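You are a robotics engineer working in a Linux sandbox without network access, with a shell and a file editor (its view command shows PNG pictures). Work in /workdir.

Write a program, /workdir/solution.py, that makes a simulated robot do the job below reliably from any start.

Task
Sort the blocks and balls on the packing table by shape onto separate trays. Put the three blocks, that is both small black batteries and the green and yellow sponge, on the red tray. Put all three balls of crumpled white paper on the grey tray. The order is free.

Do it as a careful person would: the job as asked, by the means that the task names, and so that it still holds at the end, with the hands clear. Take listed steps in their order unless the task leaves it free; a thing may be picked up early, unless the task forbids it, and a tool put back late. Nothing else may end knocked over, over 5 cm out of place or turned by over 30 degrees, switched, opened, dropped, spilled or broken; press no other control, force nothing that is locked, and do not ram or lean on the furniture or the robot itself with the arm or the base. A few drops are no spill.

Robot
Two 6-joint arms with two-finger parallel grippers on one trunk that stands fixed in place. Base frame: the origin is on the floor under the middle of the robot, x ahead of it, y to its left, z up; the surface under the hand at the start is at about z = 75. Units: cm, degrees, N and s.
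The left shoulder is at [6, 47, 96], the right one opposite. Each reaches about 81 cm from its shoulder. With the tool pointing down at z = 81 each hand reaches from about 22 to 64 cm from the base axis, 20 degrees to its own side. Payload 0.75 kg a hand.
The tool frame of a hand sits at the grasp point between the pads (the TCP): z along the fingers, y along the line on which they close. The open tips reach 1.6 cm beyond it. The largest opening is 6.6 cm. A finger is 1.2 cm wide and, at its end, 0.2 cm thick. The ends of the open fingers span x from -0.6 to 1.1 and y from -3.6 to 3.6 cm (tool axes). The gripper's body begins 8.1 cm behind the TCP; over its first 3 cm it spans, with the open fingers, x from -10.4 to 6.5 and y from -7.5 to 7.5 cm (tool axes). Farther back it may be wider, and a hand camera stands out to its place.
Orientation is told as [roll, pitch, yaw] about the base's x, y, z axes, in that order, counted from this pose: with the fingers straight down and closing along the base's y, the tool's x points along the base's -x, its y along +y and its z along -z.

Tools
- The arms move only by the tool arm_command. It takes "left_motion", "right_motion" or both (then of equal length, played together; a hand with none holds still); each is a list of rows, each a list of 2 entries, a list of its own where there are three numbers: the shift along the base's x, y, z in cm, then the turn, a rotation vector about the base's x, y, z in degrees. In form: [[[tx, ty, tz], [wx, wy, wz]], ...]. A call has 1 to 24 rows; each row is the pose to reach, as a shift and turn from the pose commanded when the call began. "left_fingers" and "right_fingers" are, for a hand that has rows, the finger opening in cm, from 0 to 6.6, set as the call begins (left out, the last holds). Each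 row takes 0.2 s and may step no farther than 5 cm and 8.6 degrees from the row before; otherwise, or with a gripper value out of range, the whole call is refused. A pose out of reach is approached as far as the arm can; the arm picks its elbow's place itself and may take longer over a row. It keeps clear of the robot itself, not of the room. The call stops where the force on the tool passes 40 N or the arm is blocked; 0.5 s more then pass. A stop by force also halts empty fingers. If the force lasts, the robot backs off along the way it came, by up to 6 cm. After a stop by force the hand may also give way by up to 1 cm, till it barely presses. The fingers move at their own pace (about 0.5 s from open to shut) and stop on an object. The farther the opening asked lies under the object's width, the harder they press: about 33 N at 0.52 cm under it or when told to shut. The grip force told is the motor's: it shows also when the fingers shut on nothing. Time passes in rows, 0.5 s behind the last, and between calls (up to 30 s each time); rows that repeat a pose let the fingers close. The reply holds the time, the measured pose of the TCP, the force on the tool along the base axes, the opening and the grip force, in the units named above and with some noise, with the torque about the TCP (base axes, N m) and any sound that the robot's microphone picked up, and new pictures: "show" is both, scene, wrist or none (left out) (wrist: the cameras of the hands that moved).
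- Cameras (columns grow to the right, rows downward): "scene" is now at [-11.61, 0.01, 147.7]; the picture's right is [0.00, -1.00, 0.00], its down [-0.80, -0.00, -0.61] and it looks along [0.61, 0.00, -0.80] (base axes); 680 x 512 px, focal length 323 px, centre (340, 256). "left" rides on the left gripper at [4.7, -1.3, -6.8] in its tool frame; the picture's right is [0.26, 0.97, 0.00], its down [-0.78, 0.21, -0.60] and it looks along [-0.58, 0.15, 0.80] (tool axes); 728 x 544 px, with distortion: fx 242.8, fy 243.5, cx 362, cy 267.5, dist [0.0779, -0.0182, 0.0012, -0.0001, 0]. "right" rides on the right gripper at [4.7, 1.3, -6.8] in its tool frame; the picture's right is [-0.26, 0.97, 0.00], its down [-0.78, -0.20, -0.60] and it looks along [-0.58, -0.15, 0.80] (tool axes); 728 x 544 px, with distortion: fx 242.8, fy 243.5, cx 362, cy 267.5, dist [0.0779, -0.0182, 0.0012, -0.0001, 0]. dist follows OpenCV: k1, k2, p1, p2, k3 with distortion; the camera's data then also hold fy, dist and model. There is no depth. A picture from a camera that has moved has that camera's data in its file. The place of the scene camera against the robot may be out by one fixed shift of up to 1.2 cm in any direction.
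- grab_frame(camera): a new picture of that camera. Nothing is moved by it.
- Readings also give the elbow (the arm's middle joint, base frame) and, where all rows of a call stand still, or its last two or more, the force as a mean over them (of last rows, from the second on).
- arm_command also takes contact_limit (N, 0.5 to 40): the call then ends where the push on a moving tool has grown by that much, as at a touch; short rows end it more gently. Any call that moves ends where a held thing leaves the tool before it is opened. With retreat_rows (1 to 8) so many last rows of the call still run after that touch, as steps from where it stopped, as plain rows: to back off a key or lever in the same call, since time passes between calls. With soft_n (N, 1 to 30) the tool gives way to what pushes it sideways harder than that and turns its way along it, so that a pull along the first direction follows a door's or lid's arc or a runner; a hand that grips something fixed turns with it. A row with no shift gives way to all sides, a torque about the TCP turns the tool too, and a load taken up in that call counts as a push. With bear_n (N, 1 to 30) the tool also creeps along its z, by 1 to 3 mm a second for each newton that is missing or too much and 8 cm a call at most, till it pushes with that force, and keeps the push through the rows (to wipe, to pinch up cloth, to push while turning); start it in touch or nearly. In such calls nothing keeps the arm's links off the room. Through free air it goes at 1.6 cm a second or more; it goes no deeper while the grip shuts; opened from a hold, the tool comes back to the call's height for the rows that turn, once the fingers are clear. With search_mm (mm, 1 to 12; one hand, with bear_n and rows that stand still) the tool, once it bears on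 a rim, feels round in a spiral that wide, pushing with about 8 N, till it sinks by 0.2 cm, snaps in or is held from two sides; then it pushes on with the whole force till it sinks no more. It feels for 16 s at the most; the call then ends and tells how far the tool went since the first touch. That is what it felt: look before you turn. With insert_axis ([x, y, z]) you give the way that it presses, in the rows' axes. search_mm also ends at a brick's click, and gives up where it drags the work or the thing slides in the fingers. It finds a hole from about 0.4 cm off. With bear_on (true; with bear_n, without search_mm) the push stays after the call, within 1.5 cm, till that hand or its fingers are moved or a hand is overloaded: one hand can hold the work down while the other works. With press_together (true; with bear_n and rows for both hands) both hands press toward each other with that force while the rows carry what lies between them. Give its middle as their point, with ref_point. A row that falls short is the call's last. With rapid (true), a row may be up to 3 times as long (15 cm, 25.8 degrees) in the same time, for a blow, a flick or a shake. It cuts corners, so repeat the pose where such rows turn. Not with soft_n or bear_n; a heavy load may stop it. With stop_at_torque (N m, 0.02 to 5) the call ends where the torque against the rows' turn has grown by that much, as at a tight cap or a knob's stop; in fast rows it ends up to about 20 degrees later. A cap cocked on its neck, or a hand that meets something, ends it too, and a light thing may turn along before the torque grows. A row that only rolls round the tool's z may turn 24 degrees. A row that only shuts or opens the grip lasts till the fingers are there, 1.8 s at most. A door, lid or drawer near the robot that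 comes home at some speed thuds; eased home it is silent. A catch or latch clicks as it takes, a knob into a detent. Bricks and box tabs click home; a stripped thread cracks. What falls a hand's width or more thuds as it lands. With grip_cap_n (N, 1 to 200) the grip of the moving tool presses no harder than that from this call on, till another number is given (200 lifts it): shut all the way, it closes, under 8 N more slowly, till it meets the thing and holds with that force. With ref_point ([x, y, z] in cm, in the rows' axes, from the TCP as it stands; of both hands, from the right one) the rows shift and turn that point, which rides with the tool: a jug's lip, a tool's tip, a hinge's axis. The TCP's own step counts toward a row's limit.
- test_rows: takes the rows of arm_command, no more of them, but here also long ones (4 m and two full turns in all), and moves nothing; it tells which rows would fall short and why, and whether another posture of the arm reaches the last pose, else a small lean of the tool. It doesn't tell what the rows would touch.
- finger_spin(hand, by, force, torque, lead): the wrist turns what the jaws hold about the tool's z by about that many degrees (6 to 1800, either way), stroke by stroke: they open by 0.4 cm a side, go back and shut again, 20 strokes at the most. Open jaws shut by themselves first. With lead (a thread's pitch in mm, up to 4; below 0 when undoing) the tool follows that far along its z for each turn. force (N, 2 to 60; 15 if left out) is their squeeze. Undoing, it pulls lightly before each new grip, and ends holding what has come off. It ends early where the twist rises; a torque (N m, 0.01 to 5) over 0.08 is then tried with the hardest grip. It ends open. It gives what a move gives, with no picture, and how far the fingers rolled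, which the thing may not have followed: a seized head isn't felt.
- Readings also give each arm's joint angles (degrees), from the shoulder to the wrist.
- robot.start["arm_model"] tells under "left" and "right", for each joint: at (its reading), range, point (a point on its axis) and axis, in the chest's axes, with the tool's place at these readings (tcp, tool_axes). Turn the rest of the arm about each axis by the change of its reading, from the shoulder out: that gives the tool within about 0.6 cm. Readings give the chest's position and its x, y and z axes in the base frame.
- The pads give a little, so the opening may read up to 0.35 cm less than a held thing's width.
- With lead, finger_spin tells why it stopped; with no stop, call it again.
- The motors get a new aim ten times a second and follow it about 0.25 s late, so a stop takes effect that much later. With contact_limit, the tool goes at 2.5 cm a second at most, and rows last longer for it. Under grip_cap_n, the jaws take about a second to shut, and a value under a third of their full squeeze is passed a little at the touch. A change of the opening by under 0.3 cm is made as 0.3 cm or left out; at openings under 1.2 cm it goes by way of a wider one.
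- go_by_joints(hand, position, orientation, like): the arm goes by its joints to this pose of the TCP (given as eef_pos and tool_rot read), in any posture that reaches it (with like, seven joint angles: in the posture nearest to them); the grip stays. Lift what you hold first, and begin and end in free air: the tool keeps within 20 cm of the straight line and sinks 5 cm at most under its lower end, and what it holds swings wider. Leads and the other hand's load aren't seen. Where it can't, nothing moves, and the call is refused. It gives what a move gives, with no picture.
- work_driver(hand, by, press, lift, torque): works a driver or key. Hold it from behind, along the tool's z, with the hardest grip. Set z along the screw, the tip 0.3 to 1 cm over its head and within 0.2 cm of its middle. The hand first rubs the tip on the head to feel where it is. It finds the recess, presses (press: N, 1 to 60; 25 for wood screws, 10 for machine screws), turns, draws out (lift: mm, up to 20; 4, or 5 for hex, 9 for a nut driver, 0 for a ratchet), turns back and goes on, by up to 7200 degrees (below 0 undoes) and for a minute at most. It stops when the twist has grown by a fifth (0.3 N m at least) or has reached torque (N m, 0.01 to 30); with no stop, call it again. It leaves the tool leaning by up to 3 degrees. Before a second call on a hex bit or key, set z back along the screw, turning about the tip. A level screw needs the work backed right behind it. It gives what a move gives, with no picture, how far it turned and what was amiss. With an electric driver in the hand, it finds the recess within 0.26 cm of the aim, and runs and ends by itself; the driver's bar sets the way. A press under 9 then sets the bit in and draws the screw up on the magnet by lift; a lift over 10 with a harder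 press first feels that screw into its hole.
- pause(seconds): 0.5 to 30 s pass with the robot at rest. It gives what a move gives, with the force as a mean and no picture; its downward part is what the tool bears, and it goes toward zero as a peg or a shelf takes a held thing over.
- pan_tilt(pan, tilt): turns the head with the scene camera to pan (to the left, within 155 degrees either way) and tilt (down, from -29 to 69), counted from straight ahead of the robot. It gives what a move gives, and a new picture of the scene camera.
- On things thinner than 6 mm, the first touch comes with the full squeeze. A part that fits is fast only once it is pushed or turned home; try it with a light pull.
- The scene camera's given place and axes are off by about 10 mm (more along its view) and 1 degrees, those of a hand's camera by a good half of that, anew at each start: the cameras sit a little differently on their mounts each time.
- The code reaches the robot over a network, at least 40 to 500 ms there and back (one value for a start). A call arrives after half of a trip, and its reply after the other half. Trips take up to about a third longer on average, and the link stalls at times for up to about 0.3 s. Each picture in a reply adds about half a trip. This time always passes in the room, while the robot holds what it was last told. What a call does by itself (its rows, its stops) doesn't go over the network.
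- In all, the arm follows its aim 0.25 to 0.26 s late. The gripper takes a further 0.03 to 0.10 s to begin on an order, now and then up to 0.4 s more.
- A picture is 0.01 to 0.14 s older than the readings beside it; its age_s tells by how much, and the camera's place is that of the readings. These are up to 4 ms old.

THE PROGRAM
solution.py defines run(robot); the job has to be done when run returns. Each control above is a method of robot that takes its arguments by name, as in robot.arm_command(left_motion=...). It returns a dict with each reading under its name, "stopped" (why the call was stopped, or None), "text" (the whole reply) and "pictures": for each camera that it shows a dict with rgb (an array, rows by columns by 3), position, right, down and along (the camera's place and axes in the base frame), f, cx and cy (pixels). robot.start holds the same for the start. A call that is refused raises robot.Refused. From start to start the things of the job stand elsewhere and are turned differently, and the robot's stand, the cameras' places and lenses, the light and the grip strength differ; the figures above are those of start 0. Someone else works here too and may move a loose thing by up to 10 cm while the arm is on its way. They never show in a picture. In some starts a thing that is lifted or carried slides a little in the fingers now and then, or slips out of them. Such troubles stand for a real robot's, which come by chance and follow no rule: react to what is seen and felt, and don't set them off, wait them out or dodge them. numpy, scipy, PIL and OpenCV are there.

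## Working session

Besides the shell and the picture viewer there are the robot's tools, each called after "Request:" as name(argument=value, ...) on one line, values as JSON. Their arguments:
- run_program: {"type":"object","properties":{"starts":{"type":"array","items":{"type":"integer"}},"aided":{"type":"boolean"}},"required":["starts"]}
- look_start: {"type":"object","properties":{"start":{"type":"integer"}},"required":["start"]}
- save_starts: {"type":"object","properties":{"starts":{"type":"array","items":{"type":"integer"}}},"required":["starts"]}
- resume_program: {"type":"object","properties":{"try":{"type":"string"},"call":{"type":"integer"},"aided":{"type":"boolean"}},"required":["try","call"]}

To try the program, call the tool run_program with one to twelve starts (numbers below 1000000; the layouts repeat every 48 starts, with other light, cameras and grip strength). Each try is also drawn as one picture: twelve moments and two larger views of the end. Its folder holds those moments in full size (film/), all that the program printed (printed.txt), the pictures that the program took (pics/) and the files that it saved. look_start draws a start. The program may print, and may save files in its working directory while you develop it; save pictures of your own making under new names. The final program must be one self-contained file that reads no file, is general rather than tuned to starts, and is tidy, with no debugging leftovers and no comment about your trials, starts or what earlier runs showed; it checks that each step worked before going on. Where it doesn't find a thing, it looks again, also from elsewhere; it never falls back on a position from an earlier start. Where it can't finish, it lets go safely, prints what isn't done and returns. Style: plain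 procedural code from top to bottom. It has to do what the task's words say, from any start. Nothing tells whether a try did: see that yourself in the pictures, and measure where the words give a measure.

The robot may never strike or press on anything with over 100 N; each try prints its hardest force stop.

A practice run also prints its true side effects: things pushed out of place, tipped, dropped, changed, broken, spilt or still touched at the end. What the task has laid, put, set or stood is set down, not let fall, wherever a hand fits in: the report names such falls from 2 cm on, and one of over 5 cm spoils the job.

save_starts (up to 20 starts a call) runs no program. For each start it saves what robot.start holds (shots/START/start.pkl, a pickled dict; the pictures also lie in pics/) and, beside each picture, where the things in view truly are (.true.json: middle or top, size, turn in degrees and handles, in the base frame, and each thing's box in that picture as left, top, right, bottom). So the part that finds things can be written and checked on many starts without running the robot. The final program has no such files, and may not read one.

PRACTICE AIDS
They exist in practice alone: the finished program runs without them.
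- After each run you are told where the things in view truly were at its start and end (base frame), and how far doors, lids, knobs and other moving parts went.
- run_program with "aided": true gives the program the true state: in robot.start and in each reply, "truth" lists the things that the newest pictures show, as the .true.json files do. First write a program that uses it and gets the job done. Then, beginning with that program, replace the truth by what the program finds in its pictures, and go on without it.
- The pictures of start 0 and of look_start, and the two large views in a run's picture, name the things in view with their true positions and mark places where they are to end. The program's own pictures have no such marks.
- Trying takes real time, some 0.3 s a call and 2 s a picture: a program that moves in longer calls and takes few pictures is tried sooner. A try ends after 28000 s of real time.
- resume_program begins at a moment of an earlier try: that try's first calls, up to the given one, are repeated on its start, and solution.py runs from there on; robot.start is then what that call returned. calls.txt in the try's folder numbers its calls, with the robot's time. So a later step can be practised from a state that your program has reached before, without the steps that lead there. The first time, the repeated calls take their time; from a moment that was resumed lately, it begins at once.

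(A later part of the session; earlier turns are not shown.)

```bash
cd /workdir; cut -c1-230 runs/007_start2/trace.txt
```

```text
  #1 l 4 [-4.2, 8.0, -4.8]  -> [38.03, 34.13, 94.77] F [14.0, -5.0, 1.0] w 6.59 0.2  
  #2 l 6 [-5.0, 17.9, 8.2] {'left_fingers': 6.6} -> [33.0, 51.83, 102.8] F [1.0, -0.0, -9.0] w 6.59 0.1  
  #3 r 11 [-0.2, -40.0, 4.8] {'right_fingers': 6.6} -> [33.03, -51.87, 103.09] F [-7.0, 1.0, -9.0] w 6.59 0.0  
  #4 pan_tilt {'pan': 0, 'tilt': 54}
  #5 grab_frame {'camera': 'scene'}
SURVEY ({'red': [60.8, -2.2, 1.4], 'grey': [57.9, 19.4, -0.1]}, 13, ['sponge[28.19, -29.17]y-80 9.3x6.3 b5.2 h0.00', 'ball[26.28, -1.54]y16 6.1x5.1 b-6.1 h0.00', 'battery[26.6, -13.67]y-84 7.4x5.1 b3.2 h0.00', 'long ball[30.94, 20
  #6 l 12 [10.6, -43.6, -10.0]  -> [43.22, 8.71, 93.17] F [-17.0, 18.0, -4.0] w 6.59 0.0  
  #7 grab_frame {'camera': 'left'}
FIT_MOUNT ([0.47, -0.7, -1.03, -0.34, -0.56, 0.76], np.float64(1.0))
  #8 l 4 [0.4, -0.3, -7.2]  -> [43.81, 8.16, 86.62] F [3.0, -5.0, 6.0] w 6.59 0.0  
  #9 grab_frame {'camera': 'left'}
FIT_MOUNT ([0.38, -0.63, -0.99, -0.33, -0.47, 0.67], np.float64(1.0))
  #10 l 2 [0.0, 0.0, 2.4]  -> [43.5, 8.53, 87.23] F [-10.0, 9.0, -6.0] w 6.59 0.1  
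  #11 l 4 [-5.5, 8.0, 7.8]  -> [38.53, 15.99, 95.27] F [14.0, -13.0, 2.0] w 6.59 0.1  
  #12 l 10 [-5.5, 36.0, 7.7] {'left_fingers': 6.6} -> [33.16, 52.11, 103.56] F [1.0, -0.0, -9.0] w 6.59 0.1  
  #13 r 11 [11.0, 38.5, -10.3]  -> [43.87, -13.8, 92.72] F [-15.0, -13.0, -5.0] w 6.59 0.1  
  #14 grab_frame {'camera': 'right'}
FIT_MOUNT ([0.2, -0.55, 0.34, 0.08, 0.7, -0.7], np.float64(1.0))
  #15 r 4 [0.2, 0.2, -6.7]  -> [44.32, -13.34, 86.64] F [5.0, 3.0, 6.0] w 6.59 0.0  
  #16 grab_frame {'camera': 'right'}
FIT_MOUNT ([0.23, -0.35, 0.3, -0.16, 0.57, -0.51], np.float64(0.97))
  #17 r 2 [0.0, 0.0, 2.4]  -> [43.81, -13.7, 86.89] F [-5.0, -6.0, -8.0] w 6.59 0.1  
  #18 r 4 [-5.8, -8.0, 8.1]  -> [38.4, -20.99, 95.87] F [13.0, 11.0, 2.0] w 6.59 0.1  
  #19 r 9 [-5.4, -31.0, 7.1] {'right_fingers': 6.6} -> [32.95, -51.98, 103.25] F [-0.0, 0.0, -9.0] w 6.59 0.1  
ALIGN_SCENE (True, [-0.92, -2.93], [0.54, -0.59])
  #20 grab_frame {'camera': 'scene'}
SURVEY ({'red': [59.9, -5.1, 1.3], 'grey': [57.1, 16.4, -0.2]}, 12, ['sponge[27.29, -32.08]y-80 9.2x6.4 b5.1 h0.00', 'ball[25.33, -4.39]y0 5.8x5.0 b-5.6 h0.00', 'battery[25.83, -16.59]y-79 7.6x5.0 b3.2 h0.00', 'long ball[29.99, 17
PLAN ball[25.33, -4.39]y0 5.8x5.0 b-5.6 h0.00 left via=None cost 0.1 grip [330.0, -2.0] put [50.9, 20.6] [-45.2, 0.0]
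  #21 l 15 [-7.6, -56.8, -12.4] {'left_fingers': 6.6} -> [25.4, -3.97, 91.8] F [-10.0, 27.0, -4.0] w 6.59 0.1  
  #22 l 3 [0.3, -0.6, -3.3]  -> [25.42, -4.96, 88.45] F [-7.0, 16.0, 1.0] w 6.59 0.1  
  #23 l 1 [0.2, 0.4, 0.0]  -> [25.79, -4.76, 88.1] F [4.0, -14.0, 4.0] w 6.59 0.0  
  #24 grab_frame {'camera': 'left'}
FIT_MOUNT ([0.41, -0.56, -0.93, -0.47, -0.4, 0.63], np.float64(1.0))
SIGHT ball[24.78, -3.8]y8 5.3x4.9 b-4.0 h0.00
  #25 l 4 [-0.9, 0.9, -5.7]  -> [25.01, -3.63, 81.9] F [7.0, -17.0, 1.0] w 6.59 0.0  
  #26 l 1 [-0.1, -0.3, 0.5]  -> [24.83, -3.6, 82.0] F [-5.0, 15.0, -3.0] w 6.59 0.0  
  #27 grab_frame {'camera': 'left'}
SIGHT ball[24.7, -4.03]y-20 5.3x4.7 b-3.7 h0.00
HOME_IN ([24.65, -4.11, 77.5], [330.0, -2.0, 4.9])
  #28 l 2 [-0.0, -0.6, 0.0]  -> [24.83, -4.34, 82.71] F [-7.0, 23.0, -1.0] w 6.59 0.1  
  #29 l 2 [-0.0, 0.1, -0.7]  -> [24.84, -4.47, 82.56] F [-6.0, 16.0, 2.0] w 6.59 0.0  
  #30 l 2 [-0.1, 0.3, -0.6]  -> [24.76, -4.33, 82.18] F [0.0, -1.0, 5.0] w 6.59 0.0  
  #31 l 3 [-0.0, 0.2, -1.3]  -> [24.73, -4.13, 80.88] F [-2.0, 4.0, 4.0] w 6.59 0.1  
  #32 l 3 [-0.0, -0.0, -1.1]  -> [24.72, -4.09, 79.87] F [1.0, -2.0, 5.0] w 6.59 0.2  
  #33 l 3 [-0.0, -0.0, -1.2]  -> [24.73, -4.15, 78.55] F [1.0, 0.0, 5.0] w 6.59 0.0  
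  #34 l 3 [-0.1, 0.0, -1.0]  -> [24.63, -4.2, 77.59] F [2.0, -4.0, 5.0] w 6.59 0.0  
  #35 l 6 [0.0, 0.0, 0.0] {'grip_cap_n': 12, 'left_fingers': 0.0} -> [24.53, -4.12, 77.37] F [-3.0, 7.0, 5.0] w 4.26 7.8  
  #36 l 7 [0.0, 0.0, 9.4]  -> [24.41, -3.72, 84.4] F [8.0, -22.0, -4.0] w 3.89 9.5  
TAKE 77.37
  #37 l 10 [14.5, 23.7, 1.6]  -> [39.04, 19.54, 87.24] F [15.0, -12.0, -3.0] w 3.86 9.8  
  #38 l 7 [12.4, 0.5, -1.9]  -> [51.08, 19.91, 86.16] F [-20.0, 11.0, -2.0] w 3.86 9.7  
  #39 l 1 [0.4, 0.1, -0.9]  -> [51.51, 20.06, 85.27] F [-21.0, 12.0, -1.0] w 3.86 10.2  
  #40 l 3 [-0.1, -0.1, -2.0] {'contact_limit': 9} -> [51.7, 19.93, 83.84] F [5.0, -4.0, 6.0] w 3.86 9.5  
  #41 l 4 [-0.3, 0.1, -3.1] {'contact_limit': 9} -> [51.43, 20.11, 80.69] F [4.0, -3.0, 5.0] w 3.86 9.9  
  #42 l 3 [0.0, -0.1, -2.0] {'contact_limit': 9} -> [51.12, 20.37, 79.63] F [-4.0, 2.0, -3.0] w 3.86 9.7 stopped in row 2 (left hand): the force on the tool changed by as much as was asked; the commanded pose now lies on the row's
  #43 l 3 [0.3, -0.4, 5.7]  -> [51.14, 20.24, 84.08] F [-3.0, 2.0, -8.0] w 3.86 9.5  
  #44 l 2 [0.3, -0.2, 1.2]  -> [51.46, 20.01, 85.27] F [2.0, -1.0, -7.0] w 3.86 10.0  
  #45 l 3 [-0.0, -0.0, -2.0] {'contact_limit': 9} -> [51.47, 19.93, 85.21] F [-12.0, 7.0, -3.0] w 3.86 10.0 stopped in row 2 (left hand): the force on the tool changed by as much as was asked; the commanded pose now lies on the ro
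  #46 l 1 [-0.0, 0.1, 0.1]  -> [51.49, 19.93, 85.22] F [7.0, -6.0, 2.0] w 3.86 9.4  
  #47 l 3 [-0.1, 0.1, -2.0] {'contact_limit': 9} -> [51.71, 19.86, 84.34] F [5.0, -3.0, 6.0] w 3.86 9.5  
  #48 l 5 [-0.3, 0.1, -3.6] {'contact_limit': 9} -> [51.3, 20.1, 80.73] F [-2.0, 0.0, 4.0] w 3.86 9.9  
  #49 l 3 [0.1, -0.1, -2.0] {'contact_limit': 9} -> [51.41, 20.05, 78.75] F [-1.0, 2.0, 4.0] w 3.86 9.9  
  #50 l 3 [0.0, -0.0, -2.2] {'contact_limit': 3} -> [51.13, 20.23, 77.92] F [-1.0, 1.0, -2.0] w 3.86 10.0 stopped in row 2 (left hand): the force on the tool changed by as much as was asked; the commanded pose now lies on the row'
  #51 l 3 [0.0, 0.0, 0.0] {'left_fingers': 6.6} -> [51.08, 20.24, 77.97] F [-3.0, 3.0, -2.0] w 6.57 0.0  
  #52 l 9 [0.0, 0.0, 8.0]  -> [50.9, 20.4, 84.68] F [-4.0, 1.0, -9.0] w 6.57 0.1  
SET_DOWN True
  #53 l 3 [0.0, 0.0, 4.3]  -> [51.04, 20.31, 89.03] F [-3.0, 1.0, -9.0] w 6.57 0.1  
  #54 l 5 [-13.0, 8.0, 6.0]  -> [38.61, 27.88, 96.9] F [13.0, -7.0, 2.0] w 6.57 0.1  
  #55 l 7 [-5.6, 24.1, 6.1] {'left_fingers': 6.6} -> [33.1, 51.92, 103.01] F [0.0, 0.0, -10.0] w 6.57 0.0  
  #56 grab_frame {'camera': 'scene'}
SURVEY ({'red': [59.9, -5.1, 1.4], 'grey': [57.1, 16.5, 0.2]}, 13, ['sponge[27.28, -32.06]y-80 9.3x6.4 b5.0 h0.00', 'battery[25.69, -16.63]y-83 7.4x5.0 b3.8 h0.00', 'long ball[30.01, 17.75]y82 9.1x5.5 b-2.9 h0.00', 'battery[31.95,
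PLAN ball[36.56, 28.03]y38 5.9x5.0 b-6.5 h0.00 left via=None cost 0.1 grip [353.5, 0.0] put [59.3, 20.0] [-29.8, 4.0]
  #57 l 7 [3.5, -23.9, -11.5] {'left_fingers': 6.6} -> [36.06, 28.65, 92.22] F [-12.0, 8.0, -1.0] w 6.57 0.0  
  #58 l 3 [0.5, -0.6, -3.7]  -> [36.99, 27.65, 88.93] F [1.0, -1.0, 6.0] w 6.57 0.0  
  #59 l 1 [-0.4, 0.4, -0.4]  -> [36.55, 27.91, 88.43] F [3.0, -3.0, 5.0] w 6.57 0.0  
  #60 grab_frame {'camera': 'left'}
SIGHT ball[37.08, 28.47]y-26 5.5x4.9 b-5.6 h0.00
  #61 l 5 [0.5, 0.6, -6.0]  -> [36.95, 28.44, 82.47] F [3.0, -3.0, 6.0] w 6.57 0.1  
  #62 grab_frame {'camera': 'left'}
SIGHT ball[37.03, 28.57]y-26 5.6x4.9 b-4.7 h0.00
HOME_IN ([37.04, 28.6, 77.5], [353.5, 0.0, 4.9])
  #63 l 2 [0.1, 0.2, -0.5]  -> [36.95, 28.67, 81.83] F [-4.0, 1.0, 4.0] w 6.57 0.1  
  #64 l 2 [0.1, -0.1, -1.0]  -> [37.03, 28.68, 80.89] F [-3.0, 1.0, 6.0] w 6.57 0.1  
  #65 l 3 [0.0, -0.1, -1.1]  -> [37.27, 28.49, 79.91] F [5.0, -2.0, 6.0] w 6.57 0.0  
  #66 l 3 [-0.2, 0.1, -1.3]  -> [37.06, 28.62, 78.67] F [4.0, -3.0, 7.0] w 6.57 0.0  
  #67 l 3 [-0.0, -0.0, -1.2]  -> [36.7, 28.83, 77.33] F [-6.0, 4.0, 5.0] w 6.57 0.1  
  #68 l 6 [0.0, 0.0, 0.0] {'grip_cap_n': 12, 'left_fingers': 0.0} -> [36.73, 28.78, 77.21] F [-4.0, 3.0, 6.0] w 3.49 8.5  
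  #69 l 7 [0.0, 0.0, 9.6]  -> [36.34, 28.96, 85.29] F [-2.0, 1.0, -10.0] w 3.37 10.5  
TAKE 77.21
  #70 l 4 [2.6, -9.6, 0.7]  -> [39.19, 19.47, 87.32] F [-12.0, 11.0, -0.0] w 3.36 9.5  
  #71 l 11 [20.6, -0.1, -2.0]  -> [59.73, 18.95, 84.76] F [-32.0, 16.0, -1.0] w 3.35 9.6  
  #72 l 1 [0.1, 0.4, 0.5]  -> [59.74, 19.45, 83.88] F [19.0, -11.0, 1.0] w 3.35 9.8  
  #73 l 2 [0.1, -0.1, 1.4]  -> [59.74, 19.55, 84.38] F [14.0, -8.0, -6.0] w 3.35 10.0  
  #74 l 2 [0.1, -0.2, -1.3] {'contact_limit': 9} -> [59.68, 19.58, 84.15] F [-6.0, 3.0, -1.0] w 3.35 10.1 stopped in row 2 (left hand): the force on the tool changed by as much as was asked; the commanded pose now lies on the row'
  #75 l 1 [0.1, -0.2, 1.1]  -> [59.77, 19.54, 84.69] F [-16.0, 9.0, -6.0] w 3.35 10.1  
  #76 l 1 [0.1, -0.2, 0.6]  -> [59.9, 19.35, 85.13] F [27.0, -12.0, -1.0] w 3.35 9.8  
  #77 l 3 [-0.1, 0.0, -2.1] {'contact_limit': 9} -> [59.54, 19.49, 82.74] F [-11.0, 6.0, -2.0] w 3.35 9.8 stopped in row 3 (left hand): the force on the tool passed its limit at 40 N (the readings are from after the stop); the com
  #78 l 3 [0.3, -0.1, -2.2] {'contact_limit': 9} -> [59.71, 19.37, 82.72] F [10.0, -5.0, -0.0] w 3.35 9.8 stopped in row 2 (left hand): the force on the tool changed by as much as was asked; the commanded pose now lies on the row'
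  #79 l 2 [0.1, 0.0, 2.6]  -> [59.65, 19.41, 85.08] F [-22.0, 12.0, -4.0] w 3.35 9.5  
  #80 l 3 [0.2, -0.0, -2.0] {'contact_limit': 9} -> [59.77, 19.39, 85.13] F [-25.0, 14.0, -3.0] w 3.35 10.5 stopped in row 3 (left hand): the force on the tool changed by as much as was asked; the commanded pose now lies on the ro
  #81 l 3 [0.0, 0.0, 0.0] {'left_fingers': 6.6} -> [59.79, 19.36, 84.75] F [-9.0, 5.0, -2.0] w 6.55 0.1  
  #82 l 2 [0.0, 0.0, 1.2]  -> [59.87, 19.32, 86.41] F [-24.0, 13.0, -4.0] w 6.55 0.1  
SET_DOWN True
  #83 l 2 [0.0, 0.0, 2.6]  -> [59.89, 19.37, 89.46] F [-13.0, 7.0, 0.0] w 6.55 0.0  
  #84 l 6 [-21.9, 8.0, 5.5]  -> [38.52, 27.14, 95.05] F [14.0, -7.0, 2.0] w 6.55 0.0  
  #85 l 7 [-5.5, 24.9, 8.0] {'left_fingers': 6.6} -> [32.95, 51.84, 102.77] F [0.0, -0.0, -10.0] w 6.55 0.0  
  #86 grab_frame {'camera': 'scene'}
SURVEY ({'red': [59.9, -5.1, 1.3], 'grey': [57.1, 16.4, -0.1]}, 13, ['sponge[27.3, -32.05]y-80 9.2x6.4 b5.2 h0.00', 'battery[25.75, -16.6]y-81 7.5x5.0 b3.6 h0.00', 'long ball[30.0, 17.75]y83 9.1x5.5 b-2.8 h0.00', 'battery[32.0, 7.
PLAN long ball[30.0, 17.75]y83 9.1x5.5 b-2.8 h0.00 left via=None cost 0.2 grip [263.0, 4.0] put [54.4, 12.2] [-30.1, 4.0]
  #87 l 13 [-2.9, -33.3, -11.3] {'left_fingers': 6.6} -> [29.58, 19.37, 92.38] F [-8.0, 10.0, -1.0] w 6.55 0.1  
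  #88 l 3 [0.5, -0.9, -3.9]  -> [30.44, 18.01, 88.89] F [2.0, -2.0, 7.0] w 6.55 0.1  
  #89 l 1 [-0.3, 0.5, -0.4]  -> [30.12, 18.4, 88.39] F [4.0, -2.0, 5.0] w 6.55 0.0  
  #90 grab_frame {'camera': 'left'}
SIGHT long ball[30.64, 18.53]y86 8.6x5.0 b-3.1 h0.00
  #91 l 5 [0.5, 0.4, -6.5]  -> [30.67, 18.79, 82.04] F [2.0, -2.0, 6.0] w 6.55 0.0  
  #92 grab_frame {'camera': 'left'}
SIGHT long ball[30.52, 18.57]y84 8.9x5.0 b-3.1 h0.00
HOME_IN ([30.47, 18.57, 77.5], [264.0, 4.0, 4.4])
  #93 l 2 [-0.2, 0.1, -0.5]  -> [30.48, 18.89, 81.44] F [0.0, 0.0, 5.0] w 6.55 0.0  
  #94 l 2 [0.0, -0.1, -0.9]  -> [30.49, 18.91, 80.43] F [1.0, -0.0, 6.0] w 6.55 0.0  
  #95 l 2 [-0.0, -0.2, -0.9]  -> [30.43, 18.85, 79.46] F [-1.0, 2.0, 5.0] w 6.55 0.1  
  #96 l 2 [0.0, -0.2, -1.0]  -> [30.56, 18.45, 78.63] F [4.0, -3.0, 6.0] w 6.55 0.1  
  #97 l 3 [-0.1, 0.1, -1.1]  -> [30.36, 18.61, 77.46] F [2.0, 1.0, 5.0] w 6.55 0.1  
  #98 l 6 [0.0, 0.0, 0.0] {'grip_cap_n': 12, 'left_fingers': 0.0} -> [30.3, 18.6, 77.38] F [1.0, 1.0, 9.0] w 3.65 9.5  
  #99 l 7 [0.0, 0.0, 9.4]  -> [29.84, 19.02, 85.15] F [-2.0, 2.0, -10.0] w 3.6 9.9  
TAKE 77.38
  #100 l 9 [9.1, -7.4, 0.8]  -> [39.19, 11.51, 87.08] F [-12.0, 15.0, -0.0] w 3.6 9.9  
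  #101 l 8 [15.7, 0.1, -1.8]  -> [54.81, 11.4, 85.09] F [-29.0, 21.0, -2.0] w 3.6 9.8  
  #102 l 3 [0.1, 0.3, -1.9] {'contact_limit': 9} -> [55.02, 11.54, 85.12] F [-21.0, 15.0, -2.0] w 3.6 9.8 stopped in row 3 (left hand): the force on the tool changed by as much as was asked; the commanded pose now lies on the row'
  #103 l 1 [-0.1, 0.1, 0.2]  -> [54.9, 11.61, 85.09] F [15.0, -12.0, 3.0] w 3.6 9.9  
  #104 l 3 [0.0, 0.0, -1.9] {'contact_limit': 9} -> [54.77, 11.67, 83.03] F [19.0, -13.0, 2.0] w 3.6 9.3  
  #105 l 3 [0.1, -0.0, -2.3] {'contact_limit': 9} -> [54.82, 11.64, 82.51] F [23.0, -15.0, 0.0] w 3.6 10.4 stopped in row 2 (left hand): the force on the tool changed by as much as was asked; the commanded pose now lies on the row
  #106 l 2 [0.1, 0.0, 2.8]  -> [55.11, 11.5, 86.33] F [3.0, -2.0, 3.0] w 3.6 10.5  
  #107 l 2 [-0.2, 0.2, -1.0]  -> [54.57, 11.87, 83.34] F [15.0, -11.0, 3.0] w 3.6 9.7 stopped in row 2 (left hand): the force on the tool passed its limit at 40 N (the readings are from after the stop); the commanded pose is now t
  #108 l 1 [0.3, -0.2, -0.1] {'contact_limit': 9} -> [54.78, 11.71, 82.87] F [1.0, -1.0, 1.0] w 3.6 9.5  
  #109 l 3 [0.1, -0.1, -2.1] {'contact_limit': 9} -> [54.74, 11.72, 82.53] F [-12.0, 9.0, -2.0] w 3.6 10.7 stopped in row 2 (left hand): the force on the tool changed by as much as was asked; the commanded pose now lies on the row
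  #110 l 3 [0.0, 0.0, 0.0] {'left_fingers': 6.2} -> [54.57, 11.83, 81.98] F [-14.0, 10.0, -4.0] w 6.2 0.1  
  #111 l 5 [0.0, 0.0, 4.0]  -> [54.71, 11.76, 86.13] F [-16.0, 12.0, -6.0] w 6.2 0.1  
SET_DOWN True
  #112 l 2 [0.0, 0.0, 2.9]  -> [54.89, 11.67, 90.21] F [-11.0, 9.0, 0.0] w 6.2 0.0  
  #113 l 5 [-16.9, 8.0, 4.8]  -> [38.43, 19.35, 94.65] F [13.0, -11.0, 1.0] w 6.2 0.0  
  #114 l 9 [-5.4, 32.6, 8.3] {'left_fingers': 6.6} -> [33.15, 52.07, 103.4] F [1.0, 0.0, -8.0] w 6.59 0.1  
  #115 grab_frame {'camera': 'scene'}
SURVEY ({'red': [59.9, -5.1, 1.3], 'grey': [57.1, 16.6, 0.8]}, 12, ['sponge[27.26, -32.04]y-80 9.2x6.4 b5.3 h0.00', 'battery[25.78, -16.6]y-82 7.5x4.9 b4.2 h0.00', 'battery[31.95, 7.47]y26 8.0x4.3 b2.9 h0.00'])
PLAN sponge[27.26, -32.04]y-80 9.2x6.4 b5.3 h0.00 right via=None cost 1.5 grip [99.5, 14.0] put [50.0, -2.1] [1.3, 18.0]
  #116 r 13 [-5.3, 17.5, -12.6] {'right_fingers': 6.6} -> [27.75, -34.8, 91.67] F [2.0, -0.0, 8.0] w 6.59 0.1  
  #117 r 3 [-0.1, 0.1, -3.5]  -> [27.78, -34.73, 88.2] F [3.0, -0.0, 8.0] w 6.59 0.1  
  #118 grab_frame {'camera': 'right'}
FIT_MOUNT ([0.2, -0.43, 0.35, 0.01, 0.44, -0.36], np.float64(0.92))
SIGHT sponge[26.42, -30.89]y-85 9.7x6.6 b8.6 h0.00
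  #119 r 6 [-1.3, 2.9, -7.1]  -> [26.54, -31.56, 81.1] F [5.0, 0.0, 7.0] w 6.59 0.1  
  #120 grab_frame {'camera': 'right'}
SIGHT sponge[26.46, -30.98]y-86 9.5x6.4 b7.9 h0.00
HOME_IN ([26.47, -30.98, 77.5], [94.5, 14.0, 3.7])
  #121 r 1 [-0.0, -0.2, -0.4]  -> [26.45, -31.71, 80.69] F [3.0, 3.0, 7.0] w 6.59 0.1  
  #122 r 2 [0.1, 0.1, -0.8]  -> [26.51, -31.7, 79.88] F [2.0, 1.0, 6.0] w 6.59 0.1  
  #123 r 2 [-0.0, 0.3, -0.8]  -> [26.5, -31.58, 79.08] F [1.0, -3.0, 8.0] w 6.59 0.1  
  #124 r 2 [-0.0, 0.4, -0.8]  -> [26.4, -31.32, 78.29] F [-6.0, -6.0, 9.0] w 6.59 0.1  
  #125 r 2 [0.1, 0.3, -0.8]  -> [26.43, -30.91, 77.53] F [-3.0, -5.0, 8.0] w 6.59 0.0  
  #126 r 6 [0.0, 0.0, 0.0] {'grip_cap_n': 12, 'right_fingers': 0.0} -> [26.34, -30.73, 77.37] F [-1.0, -2.0, 4.0] w 2.11 9.2  
  #127 r 7 [0.0, 0.0, 9.4]  -> [25.99, -31.01, 86.08] F [0.0, 1.0, -8.0] w 2.2 8.2  
TAKE 77.37
  #128 r 12 [12.9, 29.5, -0.1]  -> [39.3, -1.6, 85.98] F [-12.0, -22.0, -1.0] w 2.07 9.3  
  #129 r 6 [10.2, 0.1, -0.7]  -> [49.16, -1.43, 85.09] F [-22.0, -25.0, -2.0] w 2.07 9.7  
  #130 r 2 [0.3, -0.1, -1.6] {'contact_limit': 9} -> [49.28, -1.47, 84.53] F [17.0, 20.0, 1.0] w 2.07 9.8 stopped in row 2 (right hand): the force on the tool changed by as much as was asked; the commanded pose now lies on the row
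  #131 r 1 [0.2, -0.1, 0.8]  -> [49.15, -1.68, 84.53] F [-10.0, -11.0, -6.0] w 2.07 9.6  
  #132 r 1 [0.3, 0.1, 0.8]  -> [49.39, -1.5, 85.44] F [-0.0, 1.0, -3.0] w 2.07 9.5  
  #133 r 3 [0.1, -0.0, -1.9] {'contact_limit': 9} -> [49.53, -1.26, 85.25] F [10.0, 14.0, 1.0] w 2.07 9.7 stopped in row 3 (right hand): the force on the tool changed by as much as was asked; the commanded pose now lies on the row
  #134 r 1 [-0.1, -0.3, 0.0]  -> [49.44, -1.5, 84.69] F [20.0, 24.0, -0.0] w 2.07 9.7  
  #135 r 1 [0.0, -0.0, 0.6]  -> [49.39, -1.76, 84.72] F [-6.0, -8.0, -6.0] w 2.07 10.0  
  #136 r 1 [0.1, 0.2, 0.6]  -> [49.63, -1.58, 85.51] F [-10.0, -13.0, -6.0] w 2.07 9.6  
  #137 r 3 [-0.2, 0.0, -2.0] {'contact_limit': 9} -> [49.71, -1.42, 85.4] F [17.0, 20.0, 2.0] w 2.07 9.4 stopped in row 2 (right hand): the force on the tool changed by as much as was asked; the commanded pose now lies on the row'
  #138 r 3 [0.0, 0.0, 0.0] {'right_fingers': 6.6} -> [49.57, -1.5, 84.67] F [7.0, 8.0, -2.0] w 6.58 0.1  
  #139 r 2 [0.0, 0.0, 1.3]  -> [49.57, -1.54, 85.68] F [-10.0, -11.0, -7.0] w 6.58 0.1  
SET_DOWN True
  #140 r 2 [0.0, 0.0, 3.3]  -> [49.62, -1.48, 89.3] F [-10.0, -13.0, -6.0] w 6.58 0.0  
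  #141 r 6 [-11.6, -8.0, 5.7]  -> [38.51, -9.15, 95.81] F [14.0, 16.0, 1.0] w 6.58 0.0  
  #142 r 11 [-5.5, -42.8, 7.2] {'right_fingers': 6.6} -> [32.78, -51.88, 103.88] F [0.0, 0.0, -10.0] w 6.58 0.0  
  #143 grab_frame {'camera': 'scene'}
SURVEY ({'red': [59.9, -5.1, 1.5], 'grey': [57.1, 16.4, 0.3]}, 12, ['battery[25.75, -16.61]y-83 7.5x4.9 b4.1 h0.00', 'battery[31.95, 7.48]y27 8.0x4.3 b2.7 h0.00', 'ball[51.14, -3.05]y-30 9.3x3.1 b-3.5 h0.00'])
PLAN battery[31.95, 7.48]y27 8.0x4.3 b2.7 h0.00 right via=None cost 1.1 grip [27.0, 12.0] put [58.0, -9.7] [46.5, 16.0]
  #144 r 15 [-2.9, 58.3, -12.6] {'right_fingers': 6.6} -> [29.86, 5.56, 91.59] F [-9.0, -24.0, -4.0] w 6.58 0.0  
  #145 r 3 [0.0, 0.9, -3.3]  -> [29.9, 6.65, 88.19] F [-7.0, -18.0, 1.0] w 6.58 0.2  
  #146 grab_frame {'camera': 'right'}
SIGHT battery[32.07, 8.54]y23 7.8x4.1 b9.4 h0.00
  #147 r 6 [1.5, 1.6, -7.3]  -> [31.01, 8.26, 80.59] F [-11.0, -27.0, 2.0] w 6.58 0.0  
  #148 r 1 [0.4, 0.0, 0.3]  -> [31.51, 8.5, 80.98] F [-9.0, -24.0, 2.0] w 6.58 0.1  
  #149 grab_frame {'camera': 'right'}
SIGHT battery[32.12, 8.62]y22 7.8x4.1 b10.2 h0.00
HOME_IN ([32.12, 8.64, 77.5], [21.5, 12.0, 3.5])
  #150 r 1 [0.0, -0.1, -0.5]  -> [31.57, 8.35, 80.6] F [-8.0, -21.0, 1.0] w 6.58 0.1  
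  #151 r 2 [0.1, 0.1, -0.8]  -> [31.69, 8.46, 79.75] F [-12.0, -30.0, 2.0] w 6.58 0.0  
  #152 r 2 [0.1, 0.1, -0.7]  -> [31.82, 8.36, 78.98] F [-11.0, -28.0, 3.0] w 6.58 0.0  
  #153 r 2 [0.1, 0.2, -0.7]  -> [31.97, 8.6, 78.44] F [-7.0, -16.0, 4.0] w 6.58 0.0  
  #154 r 2 [0.1, 0.0, -0.9]  -> [32.05, 8.57, 77.31] F [-12.0, -27.0, 5.0] w 6.58 0.2  
  #155 r 6 [0.0, 0.0, 0.0] {'grip_cap_n': 20, 'right_fingers': 0.0} -> [32.14, 8.73, 77.35] F [-10.0, -23.0, 2.0] w 3.95 19.1  
  #156 r 7 [0.0, 0.0, 9.5]  -> [32.08, 8.25, 83.83] F [-3.0, -5.0, -10.0] w 3.95 20.0  
TAKE 77.35
  #157 r 7 [6.9, -17.3, 2.2]  -> [39.08, -8.47, 87.71] F [13.0, 14.0, -3.0] w 3.95 20.5  
  #158 r 10 [18.3, -0.6, -2.4]  -> [57.07, -9.0, 86.26] F [-27.0, -19.0, -2.0] w 3.95 19.4  
  #159 r 2 [0.3, -0.1, -1.0]  -> [57.53, -9.1, 85.25] F [-30.0, -21.0, -2.0] w 3.95 19.9  
  #160 r 3 [-0.1, 0.0, -1.8] {'contact_limit': 9} -> [57.5, -9.11, 85.1] F [-25.0, -16.0, -4.0] w 3.95 19.8 stopped in row 3 (right hand): the force on the tool changed by as much as was asked; the commanded pose now lies on the r
  #161 r 1 [-0.1, 0.0, 0.2]  -> [57.47, -9.1, 84.92] F [-1.0, -1.0, -1.0] w 3.95 20.1  
  #162 r 2 [-0.1, 0.0, -1.5] {'contact_limit': 9} -> [57.43, -9.13, 84.5] F [15.0, 11.0, 1.0] w 3.95 19.8 stopped in row 2 (right hand): the force on the tool changed by as much as was asked; the commanded pose now lies on the row
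  #163 r 1 [-0.0, 0.1, 0.8]  -> [57.4, -9.26, 84.17] F [29.0, 20.0, -2.0] w 3.95 19.6  
  #164 r 2 [0.0, 0.2, 1.1]  -> [57.37, -9.2, 84.69] F [22.0, 15.0, -4.0] w 3.95 19.6  
  #165 r 1 [0.0, 0.1, 0.6]  -> [57.36, -9.08, 85.37] F [-6.0, -5.0, -10.0] w 3.95 20.4  
  #166 r 3 [0.1, 0.0, -1.9] {'contact_limit': 9} -> [57.5, -9.0, 85.35] F [14.0, 9.0, 0.0] w 3.95 19.4 stopped in row 2 (right hand): the force on the tool changed by as much as was asked; the commanded pose now lies on the row's 
  #167 r 3 [0.0, 0.0, 0.0] {'right_fingers': 5.2} -> [57.33, -9.03, 85.39] F [-8.0, -5.0, -1.0] w 5.25 0.1  
  #168 r 1 [0.0, 0.0, 0.6]  -> [57.3, -9.08, 85.68] F [-21.0, -14.0, -5.0] w 5.25 0.1  
SET_DOWN True
  #169 r 2 [0.0, 0.0, 3.3]  -> [57.47, -8.93, 89.97] F [-27.0, -18.0, -4.0] w 5.25 0.1  
  #170 r 6 [-19.5, -8.0, 5.0]  -> [38.56, -16.95, 94.75] F [13.0, 12.0, -1.0] w 5.25 0.1  
  #171 r 10 [-5.6, -35.0, 8.2] {'right_fingers': 6.6} -> [32.51, -51.73, 103.55] F [-2.0, 1.0, -9.0] w 6.59 0.0  
  #172 grab_frame {'camera': 'scene'}
SURVEY ({'red': [59.9, -5.1, 1.5], 'grey': [57.1, 16.5, 0.4]}, 12, ['battery[25.73, -16.65]y-82 7.5x5.0 b3.8 h0.00', 'ball[51.2, -3.15]y-34 9.1x2.8 b-3.2 h0.00', 'battery[61.66, -12.31]y51 7.6x5.0 b1.9 h0.00'])
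PLAN battery[25.73, -16.65]y-82 7.5x5.0 b3.8 h0.00 right via=None cost 3.6 grip [98.5, 4.0] put [49.6, -10.6] [91.5, 0.0]
  #173 r 13 [-6.7, 34.3, -12.1] {'right_fingers': 6.6} -> [26.0, -18.29, 91.91] F [-8.0, -11.0, -1.0] w 6.59 0.0  
  #174 r 3 [-0.2, 0.9, -3.4]  -> [25.93, -16.77, 88.9] F [3.0, 2.0, 7.0] w 6.59 0.1  
  #175 r 1 [-0.1, -0.6, -0.4]  -> [25.78, -17.32, 88.36] F [4.0, 2.0, 6.0] w 6.59 0.0  
  #176 grab_frame {'camera': 'right'}
SIGHT battery[25.41, -15.58]y-88 7.5x4.2 b9.1 h0.00
  #177 r 6 [-0.4, 1.5, -7.5]  -> [25.51, -15.89, 80.99] F [5.0, 3.0, 6.0] w 6.59 0.0  
  #178 grab_frame {'camera': 'right'}
SIGHT battery[25.53, -15.58]y-90 7.4x4.0 b10.6 h0.00
HOME_IN ([25.57, -15.58, 77.5], [90.0, 4.0, 3.4])
  #179 r 2 [0.1, 0.1, -0.5]  -> [25.45, -15.82, 80.52] F [4.0, 3.0, 6.0] w 6.59 0.0  
  #180 r 2 [0.1, 0.1, -0.8]  -> [25.34, -15.93, 79.51] F [-2.0, -3.0, 5.0] w 6.59 0.0  
  #181 r 2 [0.2, 0.2, -0.5]  -> [25.4, -15.84, 78.91] F [-6.0, -8.0, 5.0] w 6.59 0.1  
  #182 r 2 [0.2, 0.2, -0.7]  -> [25.55, -15.69, 78.25] F [-5.0, -9.0, 5.0] w 6.59 0.0  
  #183 r 2 [0.0, 0.1, -0.8]  -> [25.59, -15.62, 77.49] F [-6.0, -8.0, 4.0] w 6.59 0.2  
  #184 r 6 [0.0, 0.0, 0.0] {'grip_cap_n': 20, 'right_fingers': 0.0} -> [25.64, -15.48, 77.45] F [-4.0, -3.0, 5.0] w 3.95 19.6  
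  #185 r 7 [0.0, 0.0, 9.3]  -> [25.54, -15.83, 85.52] F [-1.0, -2.0, -11.0] w 3.95 19.6  
TAKE 77.45
  #186 r 5 [13.4, 5.9, 0.5]  -> [38.97, -9.7, 86.76] F [-13.0, -14.0, -2.0] w 3.95 19.3  
  #187 r 6 [10.1, -0.3, -1.5]  -> [48.91, -9.62, 85.16] F [-23.0, -19.0, -2.0] w 3.95 19.2  
  #188 r 3 [0.1, -0.3, -1.6] {'contact_limit': 9} -> [49.06, -9.89, 84.69] F [-20.0, -17.0, -3.0] w 3.95 19.3 stopped in row 3 (right hand): the force on the tool changed by as much as was asked; the commanded pose now lies on the
  #189 r 1 [-0.0, -0.1, 0.6]  -> [49.04, -9.88, 84.71] F [14.0, 13.0, -2.0] w 3.95 19.2  
  #190 r 1 [-0.0, -0.1, 0.6]  -> [48.82, -10.02, 84.46] F [25.0, 21.0, -3.0] w 3.95 19.1  
  #191 r 1 [0.2, 0.1, 0.8]  -> [48.81, -9.96, 84.92] F [5.0, 5.0, -7.0] w 3.95 19.2  
  #192 r 2 [0.2, -0.0, -1.4] {'contact_limit': 9} -> [48.77, -9.99, 84.97] F [-18.0, -15.0, -3.0] w 3.95 19.4 stopped in row 2 (right hand): the force on the tool changed by as much as was asked; the commanded pose now lies on the
  #193 r 1 [0.3, 0.0, 0.3]  -> [48.88, -9.93, 84.97] F [0.0, -0.0, -0.0] w 3.95 19.2  
  #194 r 2 [0.1, -0.0, -1.4] {'contact_limit': 9} -> [48.97, -9.88, 84.42] F [12.0, 10.0, -2.0] w 3.95 19.1 stopped in row 2 (right hand): the force on the tool changed by as much as was asked; the commanded pose now lies on the r
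  #195 r 3 [0.0, 0.0, 0.0] {'right_fingers': 5.2} -> [48.97, -9.96, 84.38] F [19.0, 16.0, 0.0] w 5.15 0.0  
  #196 r 2 [0.0, 0.0, 1.6]  -> [48.76, -10.13, 84.97] F [-6.0, -4.0, -7.0] w 5.15 0.0  
SET_DOWN True
  #197 r 3 [0.0, 0.0, 4.0]  -> [49.07, -9.92, 89.06] F [-6.0, -5.0, -8.0] w 5.15 0.1  
  #198 r 7 [-11.1, -8.0, 5.9]  -> [38.33, -17.68, 96.54] F [14.0, 12.0, 2.0] w 5.15 0.0  
  #199 r 9 [-5.3, -34.3, 6.5] {'right_fingers': 6.6} -> [32.88, -51.73, 103.39] F [1.0, -0.0, -9.0] w 6.55 0.1  
  #200 grab_frame {'camera': 'scene'}
SURVEY ({'red': [59.9, -5.1, 1.4], 'grey': [57.1, 16.5, 0.5]}, 12, ['ball[50.9, -3.02]y-40 8.8x3.3 b-3.2 h0.00', 'battery[49.07, -10.14]y-85 7.1x4.4 b3.8 h0.00', 'battery[61.34, -12.1]y63 7.3x5.2 b2.9 h0.00'])
```

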